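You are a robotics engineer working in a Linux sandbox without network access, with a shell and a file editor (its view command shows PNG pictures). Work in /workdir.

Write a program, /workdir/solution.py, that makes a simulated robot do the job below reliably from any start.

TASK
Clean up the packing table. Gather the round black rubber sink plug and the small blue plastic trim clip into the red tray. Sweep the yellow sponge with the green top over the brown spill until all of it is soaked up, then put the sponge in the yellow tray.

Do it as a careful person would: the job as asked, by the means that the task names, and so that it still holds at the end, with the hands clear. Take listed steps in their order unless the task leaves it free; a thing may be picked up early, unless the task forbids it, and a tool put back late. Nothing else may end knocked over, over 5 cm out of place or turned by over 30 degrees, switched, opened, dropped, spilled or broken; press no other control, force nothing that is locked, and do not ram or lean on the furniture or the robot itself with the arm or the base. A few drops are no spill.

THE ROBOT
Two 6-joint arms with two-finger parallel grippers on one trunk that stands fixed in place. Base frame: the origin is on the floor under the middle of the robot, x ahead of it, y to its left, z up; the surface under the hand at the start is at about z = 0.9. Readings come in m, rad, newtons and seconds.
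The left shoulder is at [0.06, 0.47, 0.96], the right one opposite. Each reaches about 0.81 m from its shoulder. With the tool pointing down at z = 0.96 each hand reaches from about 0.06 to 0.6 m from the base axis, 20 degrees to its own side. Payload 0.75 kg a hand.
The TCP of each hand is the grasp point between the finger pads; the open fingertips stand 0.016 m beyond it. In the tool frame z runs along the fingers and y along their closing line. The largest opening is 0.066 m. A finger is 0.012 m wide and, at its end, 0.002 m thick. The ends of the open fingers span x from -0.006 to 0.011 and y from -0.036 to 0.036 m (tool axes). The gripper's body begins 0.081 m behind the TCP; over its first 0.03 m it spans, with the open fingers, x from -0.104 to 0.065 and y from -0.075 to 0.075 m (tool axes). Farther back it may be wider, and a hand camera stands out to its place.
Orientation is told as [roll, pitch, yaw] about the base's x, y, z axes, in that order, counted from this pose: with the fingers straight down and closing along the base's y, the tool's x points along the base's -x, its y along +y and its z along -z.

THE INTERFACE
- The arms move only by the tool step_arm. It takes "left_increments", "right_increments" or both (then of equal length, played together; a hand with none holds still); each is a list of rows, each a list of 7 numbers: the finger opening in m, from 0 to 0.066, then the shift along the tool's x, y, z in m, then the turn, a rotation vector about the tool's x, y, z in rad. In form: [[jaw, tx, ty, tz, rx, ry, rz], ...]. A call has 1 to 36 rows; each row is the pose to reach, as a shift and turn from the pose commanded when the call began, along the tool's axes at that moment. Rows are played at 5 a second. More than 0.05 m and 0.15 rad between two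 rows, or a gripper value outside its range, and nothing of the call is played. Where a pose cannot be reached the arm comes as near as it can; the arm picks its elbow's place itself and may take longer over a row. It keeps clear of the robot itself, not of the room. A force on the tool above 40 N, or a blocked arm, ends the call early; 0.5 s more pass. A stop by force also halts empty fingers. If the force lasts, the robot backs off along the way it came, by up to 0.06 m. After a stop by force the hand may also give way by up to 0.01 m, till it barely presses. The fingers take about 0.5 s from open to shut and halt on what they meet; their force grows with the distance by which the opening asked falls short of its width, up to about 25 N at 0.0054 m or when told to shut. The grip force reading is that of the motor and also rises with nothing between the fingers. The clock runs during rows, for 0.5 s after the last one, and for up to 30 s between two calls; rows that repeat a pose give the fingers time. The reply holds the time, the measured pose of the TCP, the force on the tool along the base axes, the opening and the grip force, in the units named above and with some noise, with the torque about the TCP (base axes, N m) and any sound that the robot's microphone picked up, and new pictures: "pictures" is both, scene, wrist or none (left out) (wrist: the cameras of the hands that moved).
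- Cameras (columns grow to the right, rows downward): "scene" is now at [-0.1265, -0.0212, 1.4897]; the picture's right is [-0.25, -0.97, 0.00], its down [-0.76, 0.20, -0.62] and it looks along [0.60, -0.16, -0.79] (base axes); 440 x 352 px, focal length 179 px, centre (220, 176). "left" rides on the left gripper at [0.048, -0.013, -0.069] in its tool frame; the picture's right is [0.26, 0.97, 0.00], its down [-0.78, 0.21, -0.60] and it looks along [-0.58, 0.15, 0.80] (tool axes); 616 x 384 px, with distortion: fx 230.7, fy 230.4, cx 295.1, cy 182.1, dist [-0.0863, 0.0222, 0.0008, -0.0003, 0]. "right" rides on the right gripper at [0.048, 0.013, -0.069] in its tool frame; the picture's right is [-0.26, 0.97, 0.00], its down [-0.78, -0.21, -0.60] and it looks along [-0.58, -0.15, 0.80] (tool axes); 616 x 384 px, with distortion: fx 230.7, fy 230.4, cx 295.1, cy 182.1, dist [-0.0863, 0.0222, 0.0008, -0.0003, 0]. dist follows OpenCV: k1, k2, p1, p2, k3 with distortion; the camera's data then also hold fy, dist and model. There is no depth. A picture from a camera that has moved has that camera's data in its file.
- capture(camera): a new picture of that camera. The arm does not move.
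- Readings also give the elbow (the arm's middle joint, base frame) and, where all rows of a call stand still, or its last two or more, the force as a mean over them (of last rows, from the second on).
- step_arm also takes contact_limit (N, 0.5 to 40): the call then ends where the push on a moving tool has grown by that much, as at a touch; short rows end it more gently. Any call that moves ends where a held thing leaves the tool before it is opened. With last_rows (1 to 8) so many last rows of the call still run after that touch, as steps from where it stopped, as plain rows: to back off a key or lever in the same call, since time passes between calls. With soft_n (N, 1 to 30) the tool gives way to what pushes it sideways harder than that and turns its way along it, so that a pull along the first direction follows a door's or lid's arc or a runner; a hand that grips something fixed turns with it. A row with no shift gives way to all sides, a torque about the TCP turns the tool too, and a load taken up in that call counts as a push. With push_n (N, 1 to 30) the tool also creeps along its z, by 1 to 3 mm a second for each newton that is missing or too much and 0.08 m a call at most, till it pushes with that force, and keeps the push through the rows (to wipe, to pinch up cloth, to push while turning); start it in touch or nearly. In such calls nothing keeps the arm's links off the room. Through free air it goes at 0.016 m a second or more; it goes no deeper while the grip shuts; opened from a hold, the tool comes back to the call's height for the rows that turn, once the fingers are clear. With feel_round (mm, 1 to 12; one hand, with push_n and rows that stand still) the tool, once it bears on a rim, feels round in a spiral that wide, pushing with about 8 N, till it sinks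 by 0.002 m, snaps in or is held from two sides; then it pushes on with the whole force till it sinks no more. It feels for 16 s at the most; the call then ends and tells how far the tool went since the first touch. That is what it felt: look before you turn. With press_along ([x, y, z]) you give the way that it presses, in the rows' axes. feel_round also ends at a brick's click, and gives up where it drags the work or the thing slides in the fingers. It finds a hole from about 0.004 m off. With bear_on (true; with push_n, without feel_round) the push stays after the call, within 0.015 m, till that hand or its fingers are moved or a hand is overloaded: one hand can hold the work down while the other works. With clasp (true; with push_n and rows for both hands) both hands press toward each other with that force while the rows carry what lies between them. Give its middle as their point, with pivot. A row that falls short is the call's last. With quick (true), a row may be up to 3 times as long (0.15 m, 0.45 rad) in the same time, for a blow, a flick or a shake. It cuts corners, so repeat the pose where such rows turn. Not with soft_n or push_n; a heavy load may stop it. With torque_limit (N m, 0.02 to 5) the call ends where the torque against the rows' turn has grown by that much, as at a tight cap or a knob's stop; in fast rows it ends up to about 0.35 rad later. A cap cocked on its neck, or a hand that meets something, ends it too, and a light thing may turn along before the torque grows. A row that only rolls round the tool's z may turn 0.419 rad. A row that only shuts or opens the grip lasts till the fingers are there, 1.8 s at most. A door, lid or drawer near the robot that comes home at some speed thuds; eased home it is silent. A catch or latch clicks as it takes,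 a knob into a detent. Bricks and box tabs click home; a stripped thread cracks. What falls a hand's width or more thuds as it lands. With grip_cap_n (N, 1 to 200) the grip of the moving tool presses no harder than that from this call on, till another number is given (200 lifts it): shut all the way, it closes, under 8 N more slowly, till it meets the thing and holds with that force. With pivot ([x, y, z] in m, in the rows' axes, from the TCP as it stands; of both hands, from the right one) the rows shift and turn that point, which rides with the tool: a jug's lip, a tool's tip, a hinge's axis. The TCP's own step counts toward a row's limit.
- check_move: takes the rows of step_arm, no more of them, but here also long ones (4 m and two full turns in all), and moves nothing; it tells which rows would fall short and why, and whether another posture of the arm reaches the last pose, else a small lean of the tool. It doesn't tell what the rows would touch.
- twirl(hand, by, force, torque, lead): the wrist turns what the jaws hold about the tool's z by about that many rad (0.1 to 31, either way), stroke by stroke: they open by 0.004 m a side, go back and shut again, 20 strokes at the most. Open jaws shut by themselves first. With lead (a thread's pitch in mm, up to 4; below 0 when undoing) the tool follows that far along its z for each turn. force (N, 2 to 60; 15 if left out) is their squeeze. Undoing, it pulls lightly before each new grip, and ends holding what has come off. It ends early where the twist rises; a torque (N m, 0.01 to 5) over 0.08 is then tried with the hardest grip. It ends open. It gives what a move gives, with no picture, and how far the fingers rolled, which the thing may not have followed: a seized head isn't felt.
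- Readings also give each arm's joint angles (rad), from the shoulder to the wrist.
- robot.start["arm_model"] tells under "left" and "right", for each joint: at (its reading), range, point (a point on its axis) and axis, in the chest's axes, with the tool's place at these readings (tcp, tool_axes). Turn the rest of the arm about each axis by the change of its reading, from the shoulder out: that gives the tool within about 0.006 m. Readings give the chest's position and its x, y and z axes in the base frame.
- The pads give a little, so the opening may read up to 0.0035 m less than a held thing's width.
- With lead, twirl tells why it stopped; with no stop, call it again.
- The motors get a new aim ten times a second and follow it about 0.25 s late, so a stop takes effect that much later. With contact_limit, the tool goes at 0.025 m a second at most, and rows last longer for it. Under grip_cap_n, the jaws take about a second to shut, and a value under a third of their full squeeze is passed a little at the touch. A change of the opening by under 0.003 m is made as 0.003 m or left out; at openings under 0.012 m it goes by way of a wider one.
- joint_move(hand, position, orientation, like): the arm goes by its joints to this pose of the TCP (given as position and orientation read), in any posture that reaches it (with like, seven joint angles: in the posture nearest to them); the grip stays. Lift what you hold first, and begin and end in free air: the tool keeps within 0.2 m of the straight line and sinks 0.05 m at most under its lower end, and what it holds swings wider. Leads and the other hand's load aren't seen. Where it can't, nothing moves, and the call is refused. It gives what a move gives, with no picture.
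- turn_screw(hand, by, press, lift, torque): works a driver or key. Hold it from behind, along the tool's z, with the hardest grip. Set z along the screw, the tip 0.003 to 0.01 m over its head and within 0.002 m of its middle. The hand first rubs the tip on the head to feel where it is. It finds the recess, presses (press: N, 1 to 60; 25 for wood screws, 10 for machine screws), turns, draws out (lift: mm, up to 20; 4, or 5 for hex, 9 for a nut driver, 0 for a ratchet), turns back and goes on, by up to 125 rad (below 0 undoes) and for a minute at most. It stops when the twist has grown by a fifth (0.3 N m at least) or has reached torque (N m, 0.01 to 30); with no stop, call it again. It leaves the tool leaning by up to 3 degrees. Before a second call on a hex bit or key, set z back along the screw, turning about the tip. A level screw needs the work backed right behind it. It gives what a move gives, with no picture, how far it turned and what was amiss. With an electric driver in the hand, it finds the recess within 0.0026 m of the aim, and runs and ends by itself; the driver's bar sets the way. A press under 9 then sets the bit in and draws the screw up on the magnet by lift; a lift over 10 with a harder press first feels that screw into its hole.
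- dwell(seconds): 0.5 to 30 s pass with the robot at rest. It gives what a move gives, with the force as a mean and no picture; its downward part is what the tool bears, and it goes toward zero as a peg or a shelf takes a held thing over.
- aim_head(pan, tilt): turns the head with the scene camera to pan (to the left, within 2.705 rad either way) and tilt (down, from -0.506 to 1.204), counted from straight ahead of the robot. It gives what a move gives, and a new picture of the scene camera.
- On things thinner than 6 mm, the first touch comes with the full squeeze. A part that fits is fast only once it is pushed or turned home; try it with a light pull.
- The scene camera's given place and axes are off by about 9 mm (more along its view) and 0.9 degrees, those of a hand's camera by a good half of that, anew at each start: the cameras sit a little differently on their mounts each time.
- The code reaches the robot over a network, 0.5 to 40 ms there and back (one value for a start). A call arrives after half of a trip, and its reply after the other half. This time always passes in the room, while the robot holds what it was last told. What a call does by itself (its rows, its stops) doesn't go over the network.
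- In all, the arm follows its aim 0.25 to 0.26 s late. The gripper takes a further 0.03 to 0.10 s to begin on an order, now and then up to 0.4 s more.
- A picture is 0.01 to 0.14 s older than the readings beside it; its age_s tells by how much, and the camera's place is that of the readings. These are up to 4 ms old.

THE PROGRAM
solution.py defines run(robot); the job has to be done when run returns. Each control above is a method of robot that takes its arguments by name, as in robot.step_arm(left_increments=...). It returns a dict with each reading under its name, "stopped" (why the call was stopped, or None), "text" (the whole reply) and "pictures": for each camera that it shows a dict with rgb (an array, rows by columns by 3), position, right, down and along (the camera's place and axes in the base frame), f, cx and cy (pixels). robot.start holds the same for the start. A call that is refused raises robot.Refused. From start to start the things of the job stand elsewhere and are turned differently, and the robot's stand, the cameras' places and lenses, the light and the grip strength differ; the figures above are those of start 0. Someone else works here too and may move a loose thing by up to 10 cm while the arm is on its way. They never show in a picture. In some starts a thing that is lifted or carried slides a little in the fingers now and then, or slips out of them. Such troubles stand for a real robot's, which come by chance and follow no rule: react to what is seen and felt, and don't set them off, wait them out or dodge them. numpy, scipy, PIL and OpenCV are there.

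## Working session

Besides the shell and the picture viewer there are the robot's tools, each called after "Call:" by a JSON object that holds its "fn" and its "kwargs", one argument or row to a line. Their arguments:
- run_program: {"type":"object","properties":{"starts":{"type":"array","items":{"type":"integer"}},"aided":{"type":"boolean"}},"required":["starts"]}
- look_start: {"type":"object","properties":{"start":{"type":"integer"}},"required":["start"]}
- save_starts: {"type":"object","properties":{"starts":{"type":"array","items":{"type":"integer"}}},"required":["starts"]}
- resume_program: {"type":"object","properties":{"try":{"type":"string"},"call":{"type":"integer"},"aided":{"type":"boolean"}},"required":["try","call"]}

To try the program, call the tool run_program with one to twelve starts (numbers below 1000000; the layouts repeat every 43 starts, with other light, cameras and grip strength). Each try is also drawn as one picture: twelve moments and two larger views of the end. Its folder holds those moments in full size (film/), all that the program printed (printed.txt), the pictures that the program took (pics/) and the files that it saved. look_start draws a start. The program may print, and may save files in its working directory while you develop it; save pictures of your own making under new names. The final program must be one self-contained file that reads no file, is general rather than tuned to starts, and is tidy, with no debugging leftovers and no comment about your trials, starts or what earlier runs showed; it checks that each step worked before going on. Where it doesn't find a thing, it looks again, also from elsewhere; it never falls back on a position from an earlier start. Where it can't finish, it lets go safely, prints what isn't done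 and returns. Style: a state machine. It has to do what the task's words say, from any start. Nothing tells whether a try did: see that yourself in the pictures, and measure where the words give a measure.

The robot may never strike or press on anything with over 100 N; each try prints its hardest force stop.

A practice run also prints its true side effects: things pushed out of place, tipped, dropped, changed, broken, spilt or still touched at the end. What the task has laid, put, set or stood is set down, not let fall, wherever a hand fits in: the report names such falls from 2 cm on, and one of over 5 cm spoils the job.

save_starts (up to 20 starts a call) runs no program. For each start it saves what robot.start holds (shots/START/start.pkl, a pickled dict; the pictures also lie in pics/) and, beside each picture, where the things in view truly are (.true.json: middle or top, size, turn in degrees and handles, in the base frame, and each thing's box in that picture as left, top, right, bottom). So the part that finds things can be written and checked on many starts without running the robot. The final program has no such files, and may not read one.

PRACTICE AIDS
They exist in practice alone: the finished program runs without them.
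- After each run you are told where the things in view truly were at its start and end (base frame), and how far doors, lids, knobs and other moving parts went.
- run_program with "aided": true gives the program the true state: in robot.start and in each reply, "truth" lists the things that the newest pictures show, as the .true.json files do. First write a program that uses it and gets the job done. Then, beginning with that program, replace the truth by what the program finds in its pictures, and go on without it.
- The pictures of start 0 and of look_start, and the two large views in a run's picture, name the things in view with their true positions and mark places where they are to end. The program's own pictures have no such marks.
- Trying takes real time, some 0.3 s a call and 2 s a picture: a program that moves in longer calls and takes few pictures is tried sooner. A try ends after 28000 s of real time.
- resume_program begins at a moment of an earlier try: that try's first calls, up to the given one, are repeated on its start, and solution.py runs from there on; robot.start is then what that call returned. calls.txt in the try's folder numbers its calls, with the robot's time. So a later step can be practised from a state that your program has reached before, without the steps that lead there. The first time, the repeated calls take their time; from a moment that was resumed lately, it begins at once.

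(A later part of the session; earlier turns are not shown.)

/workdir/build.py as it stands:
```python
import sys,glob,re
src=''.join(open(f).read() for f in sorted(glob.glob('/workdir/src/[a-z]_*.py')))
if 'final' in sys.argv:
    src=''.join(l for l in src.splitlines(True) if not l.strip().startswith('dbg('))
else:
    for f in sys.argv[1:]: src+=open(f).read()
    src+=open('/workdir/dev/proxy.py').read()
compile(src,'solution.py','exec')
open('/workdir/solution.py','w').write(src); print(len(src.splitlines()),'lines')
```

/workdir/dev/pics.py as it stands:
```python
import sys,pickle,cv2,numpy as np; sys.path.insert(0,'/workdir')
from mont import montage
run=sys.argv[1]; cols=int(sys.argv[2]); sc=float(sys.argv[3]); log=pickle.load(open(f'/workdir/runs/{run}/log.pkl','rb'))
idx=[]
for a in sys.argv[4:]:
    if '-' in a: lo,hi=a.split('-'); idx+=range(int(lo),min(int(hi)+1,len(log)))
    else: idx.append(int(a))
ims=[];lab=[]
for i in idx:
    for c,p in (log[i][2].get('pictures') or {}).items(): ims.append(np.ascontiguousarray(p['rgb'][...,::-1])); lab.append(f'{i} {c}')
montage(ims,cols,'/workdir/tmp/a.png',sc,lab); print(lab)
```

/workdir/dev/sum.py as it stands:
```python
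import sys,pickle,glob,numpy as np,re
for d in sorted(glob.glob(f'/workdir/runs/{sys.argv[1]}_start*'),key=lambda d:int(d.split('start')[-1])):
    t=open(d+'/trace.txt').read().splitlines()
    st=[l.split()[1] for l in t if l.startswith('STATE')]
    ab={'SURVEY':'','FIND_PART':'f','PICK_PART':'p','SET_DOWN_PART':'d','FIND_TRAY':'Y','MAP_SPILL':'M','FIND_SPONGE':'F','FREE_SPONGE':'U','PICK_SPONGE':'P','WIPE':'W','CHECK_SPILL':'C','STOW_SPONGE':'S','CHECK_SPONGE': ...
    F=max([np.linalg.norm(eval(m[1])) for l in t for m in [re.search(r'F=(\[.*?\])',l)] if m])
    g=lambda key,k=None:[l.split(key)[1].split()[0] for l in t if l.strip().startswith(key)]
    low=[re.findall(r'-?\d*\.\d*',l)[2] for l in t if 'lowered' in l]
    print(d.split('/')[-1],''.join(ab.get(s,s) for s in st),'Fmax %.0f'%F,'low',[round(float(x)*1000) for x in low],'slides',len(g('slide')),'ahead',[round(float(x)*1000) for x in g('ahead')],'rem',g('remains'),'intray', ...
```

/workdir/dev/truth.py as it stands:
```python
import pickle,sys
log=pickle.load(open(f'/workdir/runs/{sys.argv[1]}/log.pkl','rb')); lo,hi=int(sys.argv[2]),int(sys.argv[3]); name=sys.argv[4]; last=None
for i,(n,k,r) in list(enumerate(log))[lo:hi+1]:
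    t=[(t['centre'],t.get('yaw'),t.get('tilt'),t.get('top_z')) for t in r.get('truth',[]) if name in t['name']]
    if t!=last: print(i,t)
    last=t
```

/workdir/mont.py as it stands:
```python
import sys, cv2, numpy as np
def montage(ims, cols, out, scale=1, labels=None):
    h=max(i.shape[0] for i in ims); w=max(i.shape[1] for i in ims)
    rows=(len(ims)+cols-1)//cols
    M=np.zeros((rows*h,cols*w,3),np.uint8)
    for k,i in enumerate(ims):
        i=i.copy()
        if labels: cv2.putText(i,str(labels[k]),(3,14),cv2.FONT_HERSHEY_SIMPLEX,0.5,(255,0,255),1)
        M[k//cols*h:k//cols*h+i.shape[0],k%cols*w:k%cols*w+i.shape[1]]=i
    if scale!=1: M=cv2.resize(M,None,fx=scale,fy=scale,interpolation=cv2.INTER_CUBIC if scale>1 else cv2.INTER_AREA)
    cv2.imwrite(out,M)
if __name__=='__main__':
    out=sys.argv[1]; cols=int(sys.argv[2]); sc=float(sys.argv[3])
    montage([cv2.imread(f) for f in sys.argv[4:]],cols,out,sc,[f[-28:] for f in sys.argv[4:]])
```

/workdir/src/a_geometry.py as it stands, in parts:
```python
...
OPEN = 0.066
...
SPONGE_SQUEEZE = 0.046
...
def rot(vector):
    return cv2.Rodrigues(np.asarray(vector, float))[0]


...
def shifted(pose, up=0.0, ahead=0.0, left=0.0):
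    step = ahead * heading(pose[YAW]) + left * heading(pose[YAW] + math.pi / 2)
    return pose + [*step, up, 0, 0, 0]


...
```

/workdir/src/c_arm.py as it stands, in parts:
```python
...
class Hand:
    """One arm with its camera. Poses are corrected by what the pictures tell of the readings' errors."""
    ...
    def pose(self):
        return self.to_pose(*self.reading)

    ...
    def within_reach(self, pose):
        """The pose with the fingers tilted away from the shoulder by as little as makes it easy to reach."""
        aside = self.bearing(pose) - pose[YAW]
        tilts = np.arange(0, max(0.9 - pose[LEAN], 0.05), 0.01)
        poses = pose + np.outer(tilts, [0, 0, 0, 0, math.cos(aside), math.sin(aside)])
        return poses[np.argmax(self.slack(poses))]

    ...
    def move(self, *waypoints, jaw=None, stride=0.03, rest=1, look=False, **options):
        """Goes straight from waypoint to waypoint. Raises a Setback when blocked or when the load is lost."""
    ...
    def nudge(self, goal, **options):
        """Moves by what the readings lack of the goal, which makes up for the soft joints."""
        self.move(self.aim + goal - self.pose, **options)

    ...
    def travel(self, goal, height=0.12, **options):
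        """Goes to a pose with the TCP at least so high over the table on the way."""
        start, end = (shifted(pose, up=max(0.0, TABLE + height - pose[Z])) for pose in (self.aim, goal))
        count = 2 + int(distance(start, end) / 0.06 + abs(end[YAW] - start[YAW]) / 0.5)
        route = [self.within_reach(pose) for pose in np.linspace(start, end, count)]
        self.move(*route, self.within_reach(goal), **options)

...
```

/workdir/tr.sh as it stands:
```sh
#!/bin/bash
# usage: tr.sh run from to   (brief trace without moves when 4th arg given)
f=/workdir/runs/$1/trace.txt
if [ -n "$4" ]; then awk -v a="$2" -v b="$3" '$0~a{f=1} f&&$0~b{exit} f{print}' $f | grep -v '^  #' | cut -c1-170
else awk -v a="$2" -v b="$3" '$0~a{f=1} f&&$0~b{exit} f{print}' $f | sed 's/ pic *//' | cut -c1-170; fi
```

```bash
cd /workdir && python3 dev/sum.py 018; ./tr.sh 018_start0 'STATE STOW_SPONGE' 'STATE XX' | head -90; python3 dev/truth.py 018_start0 118 200 sponge
```

```text
018_start0 fpdfpfpdYMFUFPWCSKFPSKTFKFFKTFFFFF. Fmax 36 low [4, 3, 4, 7, -1, 1, -1] slides 24 ahead [8, 6, 7, 6, 6] rem ['0'] intray ['[-0.0308  0.0364]', '[-0.0196  0.0412]']
018_start7 fpdfpdYYMFPWCSKTK. Fmax 35 low [3, 2, 2, 4, 1] slides 10 ahead [5, 5, 5] rem ['0'] intray ['[-0.0095 -0.0093]', '[-0.0034 -0.0019]']
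018_start10 fpdfpdYMFUFPWCSK. Fmax 34 low [3, 3, 4, 3, 0, -1] slides 11 ahead [5, 5, 5] rem ['0'] intray ['[-0.0057  0.0077]']
018_start11 fpdfpdYMFPWCSK. Fmax 29 low [5, 3, 4, 5, -2] slides 10 ahead [4, 4, 4] rem ['0'] intray ['[0.0131 0.0111]']
018_start12 fpdfpdYMFPWCSK. Fmax 34 low [4, -3, 6, 3, -2] slides 11 ahead [4, 3, 4] rem ['0'] intray ['[ 0.0012 -0.0014]']
018_start13 fpfpdfpdYMFPWCSK. Fmax 28 low [3, 2, 2, 3, 0] slides 10 ahead [6, 5, 5] rem ['0'] intray ['[ 0.0013 -0.0026]']
STATE STOW_SPONGE
    fit yellow tray [ 0.64   -0.1408  1.394 ] err [ 0.  -0.1] -0.0005 match 0.98 misfit 0.16 shown 0.89 belied 0.11
    see yellow tray [ 0.64   -0.1408  1.394 ] twist [-1.7 -1.7  0. ] rise -0.0006
    choose: slack 0.0300 room 0.0095 cost 0.0060
  #129 r t=239.2 n=17 p=[0.6222, -0.1309, 0.9896] o=[0.017, -0.831, -0.188] F=[-19.65, -18.84, -4.77] w=0.0456 ff=5.5
    ahead 0.006566912287454894 0.008126357902111345
    choose: slack 0.0300 room 0.0095 cost 0.0060
  #130 r t=240.2 n=2 p=[0.6199, -0.1314, 0.9812] o=[-0.011, -0.806, -0.197] F=[-22.8, -22.5, -5.0] w=0.0456 ff=5.0
  #131 r t=241.3 n=3 p=[0.6203, -0.1293, 0.9717] o=[-0.009, -0.796, -0.201] F=[-19.11, -16.18, -2.58] w=0.0456 ff=5.4
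  #132 r t=242.4 n=3 p=[0.6215, -0.1283, 0.963] o=[-0.003, -0.805, -0.195] F=[6.52, 6.32, 5.58] w=0.0456 ff=5.1
  #133 r t=243.5 n=3 p=[0.6212, -0.1307, 0.9557] o=[-0.009, -0.808, -0.203] F=[5.46, 5.68, 5.67] w=0.0456 ff=5.4
  #134 r t=244.6 n=3 p=[0.6192, -0.1306, 0.944] o=[-0.01, -0.801, -0.192] F=[6.73, 7.01, 5.35] w=0.0456 ff=5.5
  #135 r t=245.7 n=3 p=[0.6195, -0.1304, 0.9409] o=[-0.012, -0.801, -0.19] F=[-2.15, -1.35, 3.03] w=0.0456 ff=5.4
    lowered, off [-0.0013  0.0002  0.0006  0.0054 -0.0005 -0.0012]
  #136 r t=247.0 n=3 p=[0.6193, -0.1307, 0.9399] o=[-0.012, -0.798, -0.191] F=[-6.97, -5.61, 1.34] w=0.0656 ff=0.1
  #137 r t=249.3 n=9 p=[0.5992, -0.1271, 0.9487] o=[-0.051, -0.775, -0.163] F=[23.3, 20.0, -1.3] w=0.0656 ff=0.0
  #138 r t=250.4 n=3 p=[0.5972, -0.1286, 0.9782] o=[-0.065, -0.77, -0.155] F=[-2.4, -3.3, -8.6] w=0.0656 ff=0.1
STATE CHECK_SPONGE
  #139 r t=253.3 n=12 p=[0.5756, -0.1741, 1.0011] o=[0.019, -0.405, 0.512] F=[-5.14, -2.07, -7.93] w=0.0656 ff=0.2
    fit sponge [ 0.5722 -0.1602  1.9651] err [ 21.3 -32.2] 0.007 match 0.34 misfit 0.25 shown 0.65 belied 0.33
SETBACK the sponge is not in the yellow tray
STATE FIND_SPONGE
  #140 r t=255.0 n=5 p=[0.5632, -0.1836, 1.0404] o=[0.019, -0.393, 0.511] F=[-2.35, -0.73, -9.44] w=0.0656 ff=0.0
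    fit sponge [ 0.674  -0.1201 -0.3702] err [10.7 -6.3] -0.0038 match 0.34 misfit 13.94 shown 0.48 belied 0.51
  #141 l t=258.3 n=13 p=[0.2226, 0.4683, 1.1193] o=[0.026, 0.045, -0.499] F=[8.33, -1.59, 5.86] w=0.066 ff=0.1
  #142 r t=262.6 n=19 p=[0.2238, -0.4715, 1.136] o=[0.021, 0.015, 0.503] F=[8.34, 1.5, 7.9] w=0.0656 ff=0.1
  #143 aim_head {'pan': 0.0, 'tilt': 0.8}
  #144 r t=267.5 n=17 p=[0.4914, -0.2237, 1.0802] o=[0.017, -0.127, 0.519] F=[-18.68, -11.27, -11.6] w=0.0656 ff=0.1
    fit sponge [ 0.5391 -0.2095  5.8622] err [-0.1  0. ] 0.003 match 0.92 misfit 0.20 shown 1.00 belied 0.00
    see sponge [ 0.5391 -0.2095  5.8622] twist [-0.  -1.6 -0. ] rise 0.0064
    choose: slack 0.0300 room 0.0184 cost 0.0018
STATE PICK_SPONGE
  #145 r t=270.9 n=13 p=[0.4546, -0.1707, 0.9857] o=[-0.002, -0.176, -0.421] F=[3.9, 3.0, 7.5] w=0.0656 ff=0.0
    fit sponge [ 0.5375 -0.2196  5.8527] err [0.2 0.1] -0.0029 match 0.91 misfit 0.11 shown 0.99 belied 0.01
    see sponge [ 0.5375 -0.2196  5.8527] twist [ 0.1 -1.5 -0. ] rise 0.0034
  #146 r t=272.1 n=3 p=[0.4615, -0.183, 0.9582] o=[-0.017, -0.172, -0.427] F=[2.2, 3.0, 6.9] w=0.0656 ff=0.1
  #147 r t=273.0 n=2 p=[0.4715, -0.189, 0.9489] o=[-0.01, -0.178, -0.429] F=[1.3, 2.7, 5.8] w=0.0656 ff=0.1
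    fit sponge [ 0.5378 -0.2177  2.7104] err [0.  0.1] -0.0007 match 0.83 misfit 0.15 shown 0.99 belied 0.01
    see sponge [ 0.5378 -0.2177  2.7104] twist [ 0.2 -1.4 -0. ] rise 0.0028
    slide -69.1 -1.6 0.0
  #148 r t=274.1 n=2 p=[0.4723, -0.1897, 0.9439] o=[-0.019, -0.176, -0.428] F=[-10.7, -7.5, -0.7] w=0.0656 ff=0.0
    fit sponge [ 0.5381 -0.2177  2.7119] err [-0.2  0.1] 0.0003 match 0.79 misfit 0.13 shown 0.99 belied 0.01
    see sponge [ 0.5381 -0.2177  2.7119] twist [ 0.  -1.3 -0. ] rise 0.0031
    slide -68.4 -2.1 0.0
  #149 r t=275.1 n=2 p=[0.4757, -0.19, 0.9436] o=[-0.018, -0.175, -0.428] F=[-12.3, -7.3, -0.5] w=0.0656 ff=0.1
    fit sponge [ 0.538  -0.2175  2.7126] err [-0.1 -0. ] -0.0002 match 0.81 misfit 0.13 shown 0.99 belied 0.01
    see sponge [ 0.538  -0.2175  2.7126] twist [-0.1 -1.4 -0. ] rise 0.0028
    slide -64.9 -1.1 0.0
  #150 r t=276.1 n=2 p=[0.4813, -0.192, 0.9411] o=[-0.012, -0.178, -0.42] F=[-15.4, -11.9, -2.6] w=0.0656 ff=0.1
    fit sponge [ 0.5381 -0.2169  2.712 ] err [-0. -0.] 0.0 match 0.77 misfit 0.16 shown 0.98 belied 0.01
    see sponge [ 0.5381 -0.2169  2.712 ] twist [-0.1 -1.4 -0. ] rise 0.0029
    slide -58.8 -1.1 -0.4
  #151 r t=277.2 n=2 p=[0.4885, -0.1944, 0.9358] o=[-0.005, -0.181, -0.43] F=[-15.3, -11.0, -2.3] w=0.0656 ff=0.1
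    fit sponge [ 0.5383 -0.2164  2.7152] err [-0.1  0.1] 0.0002 match 0.75 misfit 0.16 shown 0.99 belied 0.01
    see sponge [ 0.5383 -0.2164  2.7152] twist [-0.2 -1.3 -0. ] rise 0.0030
    slide -51.2 -0.5 0.3
  #152 r t=278.4 n=2 p=[0.4962, -0.1962, 0.93] o=[-0.005, -0.181, -0.43] F=[-17.7, -11.3, -3.7] w=0.0656 ff=0.0
    fit sponge [ 0.5387 -0.2162  2.7129] err [ 0.2 -0.1] 0.0001 match 0.71 misfit 0.10 shown 0.99 belied 0.01
    see sponge [ 0.5387 -0.2162  2.7129] twist [ 0.  -1.3 -0. ] rise 0.0031
    slide -43.7 0.6 0.2
  #153 r t=279.4 n=2 p=[0.5013, -0.2003, 0.9255] o=[-0.012, -0.175, -0.429] F=[-17.2, -10.9, -2.3] w=0.0656 ff=0.1
    fit sponge [ 0.5399 -0.2184  2.7102] err [ 0.3 -0.1] -0.0 match 0.68 misfit 0.15 shown 0.97 belied 0.01
    see sponge [ 0.5399 -0.2184  2.7102] twist [ 0.3 -1.4 -0. ] rise 0.0031
    slide -39.6 0.3 0.0
  #154 r t=280.5 n=2 p=[0.5083, -0.2031, 0.9261] o=[-0.011, -0.178, -0.421] F=[-19.1, -11.9, -4.2] w=0.0656 ff=0.1
    fit sponge [ 0.5406 -0.2178  2.7031] err [ 0.3 -0.3] -0.0006 match 0.66 misfit 0.15 shown 0.94 belied 0.01
    see sponge [ 0.5406 -0.2178  2.7031] twist [ 0.6 -1.7 -0. ] rise 0.0025
    slide -32.3 -0.2 -0.7
  #155 r t=281.5 n=2 p=[0.5139, -0.2052, 0.925] o=[-0.021, -0.175, -0.431] F=[-18.1, -12.4, -4.9] w=0.0656 ff=0.1
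    fit sponge [ 0.5407 -0.2174  2.7108] err [-0.5  0.1] -0.0003 match 0.63 misfit 0.14 shown 0.91 belied 0.02
    see sponge [ 0.5407 -0.2174  2.7108] twist [ 0.1 -1.6 -0. ] rise 0.0022
    slide -26.3 -0.2 0.2
  #156 r t=282.5 n=2 p=[0.5214, -0.2086, 0.9259] o=[-0.019, -0.176, -0.431] F=[-19.6, -12.7, -4.5] w=0.0656 ff=0.0
    fit sponge [ 0.5423 -0.2198  2.6692] err [0.  0.1] 0.0005 match 0.59 misfit 0.21 shown 0.93 belied 0.01
    see sponge [ 0.5423 -0.2198  2.6692] twist [ 0.1 -1.5 -0. ] rise 0.0028
    slide -20.5 0.5 -2.2
  #157 r t=283.6 n=2 p=[0.5239, -0.2101, 0.9275] o=[-0.009, -0.176, -0.47] F=[-18.2, -12.1, -3.6] w=0.0656 ff=0.1
    fit sponge [ 0.5428 -0.2205  2.6534] err [-0. -0.] -0.0001 match 0.61 misfit 0.31 shown 0.94 belied 0.01
    see sponge [ 0.5428 -0.2205  2.6534] twist [ 0.1 -1.6 -0. ] rise 0.0027
    slide -18.4 0.4 -0.9
  #158 r t=284.6 n=2 p=[0.5295, -0.2126, 0.9258] o=[-0.014, -0.182, -0.48] F=[-20.4, -12.6, -4.1] w=0.0656 ff=0.1
    fit sponge [ 0.5429 -0.2206  2.6456] err [ 0.2 -0. ] 0.0001 match 0.59 misfit 0.37 shown 0.94 belied 0.00
    see sponge [ 0.5429 -0.2206  2.6456] twist [ 0.3 -1.6 -0. ] rise 0.0028
    slide -12.3 0.8 -0.7
  #159 r t=286.1 n=4 p=[0.5317, -0.2151, 0.9182] o=[-0.045, -0.412, -0.487] F=[16.3, 12.8, 3.9] w=0.0653 ff=0.0
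  #160 r t=287.0 n=2 p=[0.5322, -0.2154, 0.9197] o=[-0.026, -0.426, -0.487] F=[19.6, 14.9, 0.2] w=0.0656 ff=0.1
  #161 r t=287.9 n=2 p=[0.5318, -0.2161, 0.9231] o=[-0.028, -0.428, -0.48] F=[1.1, 1.2, -7.6] w=0.0656 ff=0.0
  #162 r t=288.8 n=2 p=[0.532, -0.216, 0.9264] o=[-0.021, -0.429, -0.483] F=[-2.1, -3.2, -8.1] w=0.0656 ff=0.1
  #163 r t=290.1 n=3 p=[0.5325, -0.2152, 0.9288] o=[-0.016, -0.429, -0.485] F=[0.06, -0.59, -2.7] w=0.0469 ff=5.3
  #164 r t=291.0 n=2 p=[0.5326, -0.2151, 0.9292] o=[-0.016, -0.431, -0.485] F=[2.81, 1.45, -3.43] w=0.0469 ff=5.1
118 [([0.364, -0.14, 0.916], None, None, 0.934)]
119 [([0.354, -0.137, 0.916], None, None, 0.933)]
120 [([0.374, -0.093, 0.916], None, None, 0.932)]
121 [([0.349, -0.132, 0.916], None, None, 0.934)]
122 [([0.339, -0.129, 0.916], None, None, 0.933)]
123 [([0.356, -0.093, 0.916], None, None, 0.932)]
124 [([0.335, -0.123, 0.916], None, None, 0.934)]
125 [([0.331, -0.129, 0.938], None, None, 0.955)]
126 [([0.384, -0.278, 0.95], None, None, 0.967)]
127 [([0.383, -0.278, 0.949], None, None, 0.966)]
128 [([0.383, -0.278, 0.948], None, None, 0.966)]
129 [([0.634, -0.125, 0.986], None, None, 1.018)]
130 [([0.631, -0.126, 0.977], None, None, 1.009)]
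131 [([0.632, -0.124, 0.967], None, None, 0.998)]
132 [([0.633, -0.122, 0.958], None, None, 0.99)]
133 [([0.632, -0.125, 0.951], None, None, 0.983)]
134 [([0.63, -0.124, 0.939], None, None, 0.97)]
135 [([0.631, -0.124, 0.936], None, None, 0.967)]
136 [([0.637, -0.126, 0.92], None, None, 0.936)]
137 [([0.634, -0.125, 0.922], None, None, 0.939)]
138 [([0.626, -0.133, 0.937], None, None, 0.97)]
139 [([0.593, -0.161, 0.952], None, None, 0.993)]
140 [([0.58, -0.183, 0.982], None, None, 1.031)]
141 [([0.534, -0.205, 0.916], None, None, 0.932)]
152 [([0.534, -0.206, 0.916], None, None, 0.932)]
153 [([0.536, -0.208, 0.916], None, None, 0.932)]
154 [([0.537, -0.208, 0.916], None, None, 0.932)]
155 [([0.537, -0.209, 0.916], None, None, 0.932)]
156 [([0.538, -0.211, 0.916], None, None, 0.932)]
157 [([0.539, -0.212, 0.916], None, None, 0.932)]
159 [([0.539, -0.213, 0.916], None, None, 0.932)]
161 [([0.539, -0.214, 0.916], None, None, 0.932)]
163 [([0.54, -0.213, 0.917], None, None, 0.933)]
164 [([0.54, -0.213, 0.917], None, None, 0.934)]
165 [([0.541, -0.213, 0.944], None, None, 0.96)]
166 [([0.541, -0.212, 0.945], None, None, 0.962)]
167 [([0.631, -0.125, 0.985], None, None, 1.018)]
168 [([0.632, -0.124, 0.977], None, None, 1.008)]
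169 [([0.631, -0.123, 0.968], None, None, 0.999)]
170 [([0.631, -0.123, 0.96], None, None, 0.991)]
171 [([0.631, -0.124, 0.952], None, None, 0.983)]
172 [([0.631, -0.124, 0.943], None, None, 0.974)]
173 [([0.631, -0.124, 0.938], None, None, 0.97)]
174 [([0.631, -0.124, 0.936], None, None, 0.967)]
175 [([0.638, -0.126, 0.92], None, None, 0.936)]
176 [([0.636, -0.126, 0.921], None, None, 0.937)]
177 [([0.63, -0.132, 0.937], None, None, 0.968)]
178 [([0.6, -0.163, 0.955], None, None, 0.991)]
179 [([0.616, -0.153, 0.944], None, None, 0.988)]
180 [([0.61, -0.161, 0.943], None, None, 0.988)]
181 [([0.614, -0.159, 0.93], None, None, 0.968)]
182 [([0.622, -0.159, 0.94], None, None, 0.984)]
183 [([0.607, -0.165, 0.941], None, None, 0.982)]
184 [([0.608, -0.161, 0.941], None, None, 0.978)]
```

```bash
cd /workdir && python3 dev/pics.py 018_start0 3 0.75 129 139 140 167 178 179 180 181 182 183 184 185 186 187 188 189 190; ./tr.sh 018_start0 '#173 ' '#200 ' | grep -v '   see' | cut -c1-150 | head -60
```

```text
['129 right', '139 right', '140 right', '167 right', '178 right', '185 right', '187 scene', '188 right', '189 right', '190 right']
  #173 r t=302.0 n=3 p=[0.6214, -0.1303, 0.9452] o=[-0.012, -0.807, -0.194] F=[4.62, 4.95, 5.98] w=0.0469 ff=4.8
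  #174 r t=303.1 n=3 p=[0.6217, -0.1306, 0.9421] o=[-0.01, -0.808, -0.194] F=[4.82, 5.01, 6.68] w=0.0469 ff=5.0
    lowered, off [ 0.0005  0.     -0.0007 -0.0019  0.0061  0.0053]
  #175 r t=304.4 n=3 p=[0.6216, -0.1312, 0.9413] o=[-0.009, -0.805, -0.196] F=[3.47, 4.09, 5.79] w=0.066 ff=0.0
  #176 r t=306.7 n=9 p=[0.6006, -0.127, 0.9476] o=[-0.049, -0.78, -0.166] F=[22.9, 19.1, -1.7] w=0.066 ff=0.1
  #177 r t=307.8 n=3 p=[0.5995, -0.1284, 0.9776] o=[-0.063, -0.775, -0.159] F=[-1.9, -3.6, -9.2] w=0.066 ff=0.1
STATE CHECK_SPONGE
  #178 r t=310.7 n=12 p=[0.5754, -0.175, 1.0025] o=[0.014, -0.403, 0.515] F=[-8.1, -3.71, -9.08] w=0.066 ff=0.0
    fit sponge [ 0.6055 -0.1727  0.6094] err [29.5  0.1] -0.0185 match 0.78 misfit 0.26 shown 0.90 belied 0.10
    sponge top [ 0.6055 -0.1589  0.9661] in tray [-0.0308  0.0364] normal [-0.0022  0.4924  0.8704]
STATE TUCK_SPONGE
  #179 r t=312.8 n=6 p=[0.6191, -0.1511, 0.9875] o=[0.014, -0.548, 0.513] F=[-22.27, -12.64, -2.74] w=0.0204 ff=0.5
  #180 r t=313.9 n=3 p=[0.621, -0.1508, 0.9685] o=[0.007, -0.415, 0.518] F=[-28.6, -17.1, -5.4] w=0.0204 ff=0.3
  #181 r t=316.2 n=9 p=[0.6249, -0.1488, 0.9406] o=[0.005, -0.45, 0.52] F=[20.4, 12.4, 19.1] w=0.0201 ff=0.1
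  #182 r t=317.9 n=11 p=[0.6423, -0.1389, 0.93] o=[0.005, -0.431, 0.518] F=[1.5, 0.3, 7.2] w=0.0204 ff=0.5['row 6 (row 6: the arm is stretched; short 
SETBACK the right arm was stopped on its way
  #183 r t=319.3 n=4 p=[0.6398, -0.1393, 0.9741] o=[0.01, -0.649, 0.508] F=[-14.2, -8.8, -7.3] w=0.0201 ff=0.0
  #184 r t=320.4 n=2 p=[0.64, -0.1383, 0.9785] o=[0.017, -0.653, 0.503] F=[-16.53, -9.48, -6.32] w=0.066 ff=0.0
STATE FIND_SPONGE
  #185 r t=322.3 n=7 p=[0.5648, -0.1821, 1.038] o=[0.012, -0.389, 0.506] F=[23.43, 13.95, 6.06] w=0.066 ff=0.1
    fit sponge [ 0.6603 -0.1159  1.9545] err [14.9 -5.5] 0.0041 match 0.63 misfit 1.04 shown 0.76 belied 0.24
  #186 r t=326.8 n=19 p=[0.2227, -0.4692, 1.1366] o=[0.019, 0.037, 0.501] F=[8.63, 1.44, 7.87] w=0.066 ff=0.1
  #187 aim_head {'pan': 0.0, 'tilt': 0.8}
  #188 r t=332.1 n=19 p=[0.5579, -0.2054, 1.0586] o=[0.014, -0.366, 0.48] F=[-19.79, -11.31, -8.97] w=0.066 ff=0.1
    fit sponge [ 0.643  -0.1132  2.0166] err [8.9 3. ] 0.0198 match 0.64 misfit 0.58 shown 0.65 belied 0.35
  #189 r t=333.9 n=6 p=[0.5559, -0.1672, 1.0343] o=[-0.15, -0.359, 0.607] F=[-20.26, -13.61, -7.51] w=0.066 ff=0.1
    fit sponge [ 0.6505 -0.1318  1.9505] err [ 3.5 -1.2] -0.0007 match 0.84 misfit 0.80 shown 0.74 belied 0.26
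STATE CHECK_SPONGE
  #190 r t=335.6 n=5 p=[0.5712, -0.1755, 0.9932] o=[-0.197, -0.351, 0.6] F=[3.79, 3.91, 6.74] w=0.066 ff=0.0
    fit sponge [ 0.6413 -0.1441  2.    ] err [ 0.4 -7.7] -0.0216 match 0.44 misfit 0.22 shown 0.42 belied 0.57
SETBACK the sponge is not in the yellow tray
STATE FIND_SPONGE
  #191 r t=337.2 n=5 p=[0.5616, -0.1831, 1.0123] o=[-0.201, -0.305, 0.593] F=[-2.33, -2.02, -8.56] w=0.066 ff=0.1
    fit sponge [ 0.6538 -0.1376  2.01  ] err [-2.5 -2.4] -0.0159 match 0.55 misfit 0.51 shown 0.42 belied 0.58
  #192 r t=341.7 n=19 p=[0.2228, -0.4675, 1.1168] o=[-0.187, 0.112, 0.487] F=[8.41, 3.65, 6.95] w=0.066 ff=0.0
  #193 aim_head {'pan': 0.0, 'tilt': 0.8}
  #194 r t=347.0 n=19 p=[0.5552, -0.2082, 1.0383] o=[-0.201, -0.306, 0.56] F=[-18.72, -12.55, -8.43] w=0.066 ff=0.2
    fit sponge [ 0.6522 -0.1217  1.9993] err [-3.   0.5] -0.0079 match 0.51 misfit 0.28 shown 0.38 belied 0.51
  #195 r t=350.6 n=15 p=[0.3035, -0.2463, 1.0709] o=[-0.237, 0.021, -0.002] F=[11.2, 10.85, 4.68] w=0.066 ff=0.0
  #196 r t=354.6 n=17 p=[0.2628, -0.5887, 1.0621] o=[-0.194, -0.091, -0.513] F=[-4.92, 2.4, -2.43] w=0.066 ff=0.1
  #197 r t=358.9 n=19 p=[0.4314, -0.2211, 1.0739] o=[-0.225, 0.01, -0.005] F=[-16.63, -13.85, -10.86] w=0.066 ff=0.0
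  #198 r t=361.6 n=11 p=[0.3004, -0.0811, 1.0735] o=[-0.18, -0.023, 0.004] F=[-11.7, -20.87, -10.37] w=0.066 ff=0.0
  #199 r t=364.0 n=9 p=[0.224, -0.2166, 1.0709] o=[-0.246, 0.019, 0.001] F=[8.25, 12.39, 6.23] w=0.066 ff=0.1
```

View /workdir/tmp/a.png

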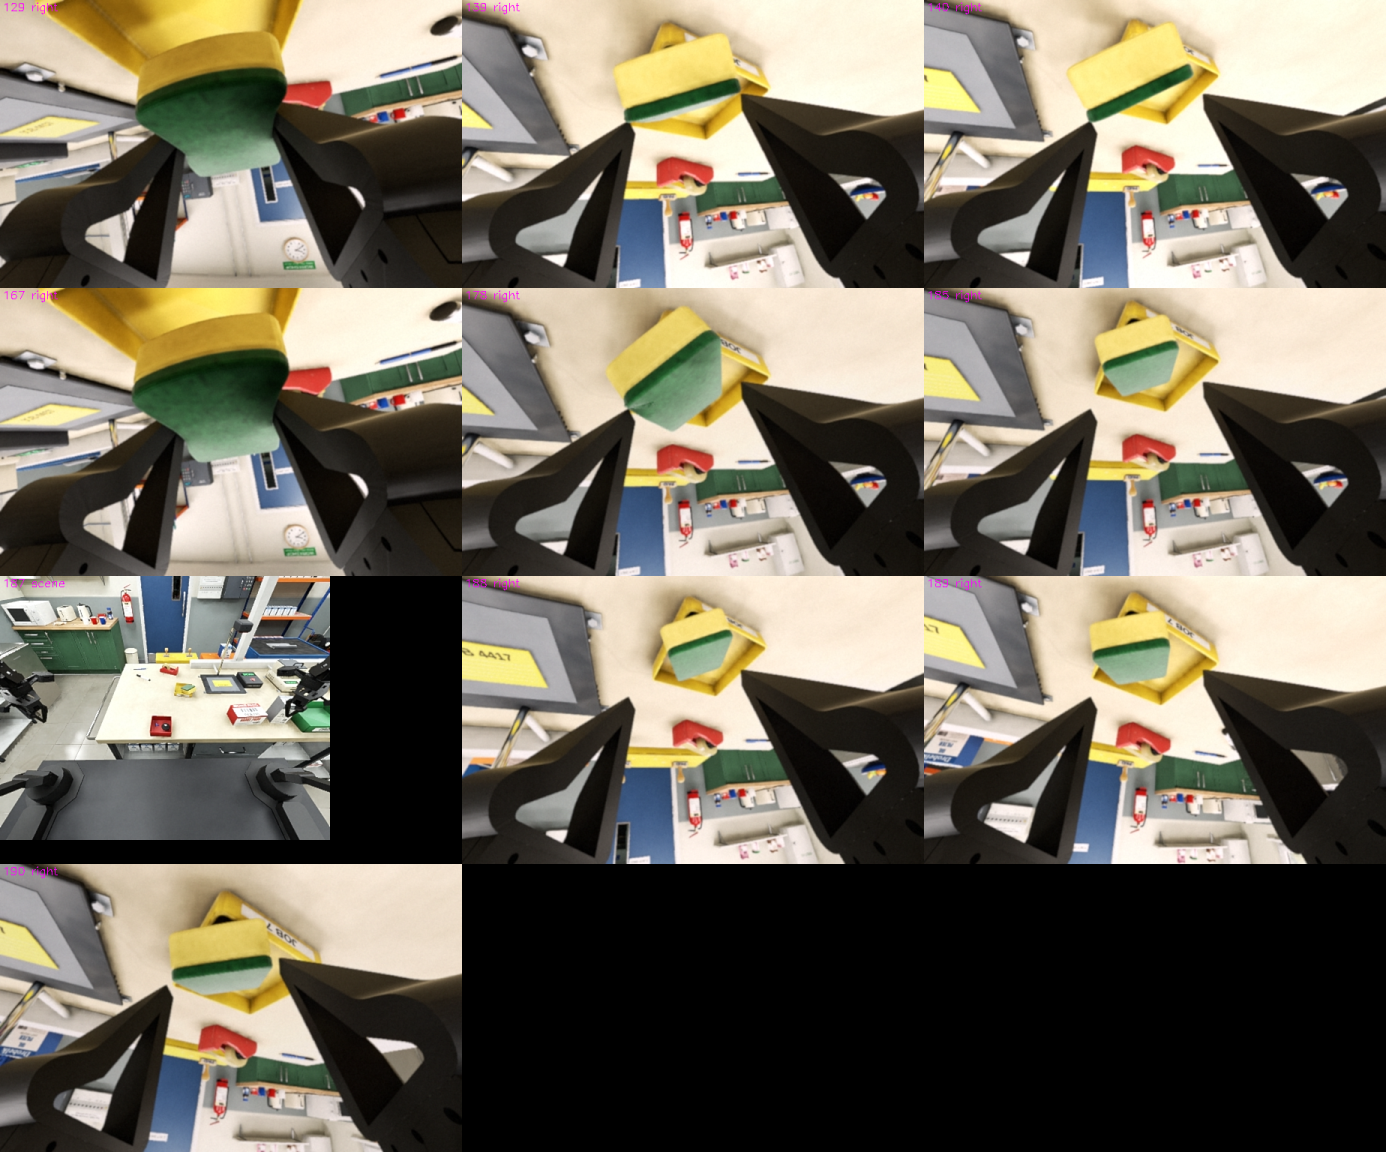

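```bash
cd /workdir && cat > dev/exp9.py <<'E'

def run(robot):
    R=Hand(robot,'right'); R.twist=rot(np.radians([0.3,-1.6,0])); R.rise=0.003; R.jaw=SPONGE_SQUEEZE
    R.sent=(R.reading[0]+[0.002,0.002,-0.001],R.reading[1])
    def tru(tag): print(tag,R.pose.round(4),[(t['centre'],t['top_z']) for t in robot.log[-1][2]['truth'] if t['name']=='sponge'])
    R.move(look=True); tru('held')
    R.move(jaw=0.056,rest=3,look=True); tru('half')
    R.move(jaw=OPEN,rest=3,look=True); tru('open')
    R.move(rest=10,look=True); tru('waited')
    p=R.pose
    for k in range(1,9):
        R.nudge(shifted(p,up=0.005*k,ahead=-0.003*k),look=True); tru(k)
E
python3 build.py dev/exp9.py; sed -n 130,140p runs/018_start0/calls.txt | cut -c1-100
```

```text
1237 lines
130 240.2 s step_arm
131 241.3 s step_arm
132 242.4 s step_arm
133 243.5 s step_arm
134 244.6 s step_arm
135 245.7 s step_arm
136 247.0 s step_arm
137 249.3 s step_arm
138 250.4 s step_arm
139 253.3 s step_arm
140 255.0 s step_arm
```

Call:
{"fn": "resume_program", "kwargs": {
  "try": "018_start0",
  "call": 135,
  "aided": true
}}

```text
start 0: the program ran to its end; ended at 260 s after 13 calls; force stops 0; side effects: none; picture: runs/019_start0/film.png
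truly, at the start (base frame, m): parts tray middle [0.317, 0.02, 0.92], turned 177.0 degrees; sink plug middle [0.507, 0.098, 0.91], turned 132.0 degrees; sponge middle [0.404, -0.312, 0.916]; parts tray middle [0.637, -0.13, 0.915], turned -99.0 degrees; brake pad box middle [0.38, -0.45, 0.937], turned -86.0 degrees
truly, at the end (base frame, m): parts tray middle [0.318, 0.018, 0.92], turned 177.0 degrees; sink plug middle [0.32, -0.006, 0.914], turned 79.0 degrees; sponge middle [0.636, -0.126, 0.92]; parts tray middle [0.637, -0.13, 0.915], turned -99.0 degrees; tape dispenser middle [0.891, -0.042, 0.936], turned 66.0 degrees; open job card middle [0.71, -0.43, 0.914], turned 90.0 degrees; marker pen middle [0.801, 0.164, 0.909], turned 55.0 degrees; brake pad box middle [0.38, -0.45, 0.937], turned -86.0 degrees; top packing table drawer middle [0.424, -0.405, 0.72], slid to 0.0 (shut 0.0, open 0.336)
truly, parts that move: top packing table drawer slides from 0 (shut) to 336 (open) mm: 0 at the start, 0 to 0 on the way, 0 at the end; scanner clear key slides from 0 (shut) to 4 (open) mm: -0 at the start, -0 to -0 on the way, -0 at the end; second packing table drawer slides from 0 (shut) to 336 (open) mm: 0 at the start, 0 to 0 on the way, 0 at the end
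held [ 0.6195 -0.131   0.9433 -0.1991  0.8254  0.0033] [([0.637, -0.126, 0.92], 0.936)]
half [ 0.6197 -0.1307  0.9426 -0.196   0.8254  0.0012] [([0.637, -0.126, 0.92], 0.936)]
open [ 0.6198 -0.1309  0.9422 -0.196   0.8254  0.0012] [([0.637, -0.126, 0.92], 0.936)]
waited [ 0.6196 -0.131   0.9413 -0.1939  0.8255 -0.0009] [([0.637, -0.126, 0.92], 0.936)]
1 [ 0.6191 -0.1312  0.94   -0.1919  0.8245 -0.004 ] [([0.637, -0.126, 0.92], 0.936)]
2 [ 0.6131 -0.1309  0.9355 -0.1741  0.8096 -0.0329] [([0.636, -0.126, 0.92], 0.936)]
3 [ 0.6094 -0.1298  0.9521 -0.1887  0.8185 -0.0172] [([0.636, -0.126, 0.92], 0.936)]
4 [ 0.6083 -0.128   0.9635 -0.2011  0.8254  0.0064] [([0.636, -0.126, 0.92], 0.936)]
5 [ 0.6054 -0.1275  0.9673 -0.194   0.8294  0.0041] [([0.636, -0.126, 0.92], 0.936)]
6 [ 0.6023 -0.1279  0.9693 -0.1877  0.8235 -0.0082] [([0.636, -0.126, 0.92], 0.936)]
7 [ 0.5985 -0.1266  0.9749 -0.1866  0.8205 -0.0093] [([0.636, -0.126, 0.92], 0.936)]
8 [ 0.5971 -0.1252  0.9836 -0.2012  0.8294  0.0124] [([0.636, -0.126, 0.92], 0.936)]
```

```bash
cd /workdir && cat > dev/exp9.py <<'E'

def run(robot):
    R=Hand(robot,'right'); R.twist=rot(np.radians([0.3,-1.6,0])); R.rise=0.003
    L=Hand(robot,'left')
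    L.travel(np.array([0.48,0.07,1.02,-0.9,0.7,0]),look=True)
    def tru(tag): print(tag,R.pose.round(4),[(t['centre'],t['top_z']) for t in robot.log[-1][2]['truth'] if t['name']=='sponge'])
    for k in range(1,8):
        R.move(R.within_reach(shifted(R.aim,up=0.009)),look=True); tru(k)
        if k in (3,5,7): L.move(look=True)
E
python3 build.py dev/exp9.py
```

```text
1234 lines
```

Call:
{"fn": "resume_program", "kwargs": {
  "try": "018_start0",
  "call": 137,
  "aided": true
}}

```text
start 0: the program ran to its end; ended at 262 s after 13 calls; force stops 0; side effects: none; picture: runs/020_start0/film.png
truly, at the start (base frame, m): parts tray middle [0.317, 0.02, 0.92], turned 177.0 degrees; sink plug middle [0.507, 0.098, 0.91], turned 132.0 degrees; sponge middle [0.404, -0.312, 0.916]; parts tray middle [0.637, -0.13, 0.915], turned -99.0 degrees; brake pad box middle [0.38, -0.45, 0.937], turned -86.0 degrees
truly, at the end (base frame, m): parts tray middle [0.318, 0.018, 0.92], turned 177.0 degrees; sink plug middle [0.32, -0.006, 0.914], turned 79.0 degrees; sponge middle [0.612, -0.14, 0.935]; parts tray middle [0.637, -0.13, 0.915], turned -99.0 degrees; tape dispenser middle [0.891, -0.042, 0.936], turned 66.0 degrees; open job card middle [0.71, -0.43, 0.914], turned 90.0 degrees; marker pen middle [0.801, 0.164, 0.909], turned 55.0 degrees; brake pad box middle [0.38, -0.45, 0.937], turned -86.0 degrees; top packing table drawer middle [0.424, -0.405, 0.72], slid to 0.0 (shut 0.0, open 0.336)
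truly, parts that move: top packing table drawer slides from 0 (shut) to 336 (open) mm: 0 at the start, 0 to 0 on the way, 0 at the end
1 [ 0.5966 -0.1289  0.9549 -0.1645  0.7947 -0.0525] [([0.63, -0.127, 0.923], 0.942)]
2 [ 0.5962 -0.129   0.9642 -0.1645  0.7947 -0.0515] [([0.629, -0.128, 0.928], 0.952)]
3 [ 0.5957 -0.1294  0.9725 -0.1645  0.7947 -0.0515] [([0.628, -0.132, 0.932], 0.96)]
4 [ 0.5959 -0.1286  0.9827 -0.1616  0.8018 -0.0455] [([0.625, -0.133, 0.938], 0.971)]
5 [ 0.5962 -0.1284  0.9922 -0.1638  0.8087 -0.0393] [([0.621, -0.132, 0.943], 0.98)]
6 [ 0.596  -0.1283  1.002  -0.1671  0.8187 -0.026 ] [([0.612, -0.14, 0.935], 0.965)]
7 [ 0.5961 -0.1282  1.0094 -0.1724  0.8287 -0.0157] [([0.612, -0.14, 0.935], 0.965)]
```

```bash
cd /workdir && python3 dev/pics.py 020_start0 3 0.8 1-14
```

```text
['1 right', '2 left', '3 left', '4 right', '5 right', '6 right', '7 left', '8 right', '9 right', '10 left', '11 right', '12 right', '13 left']
```

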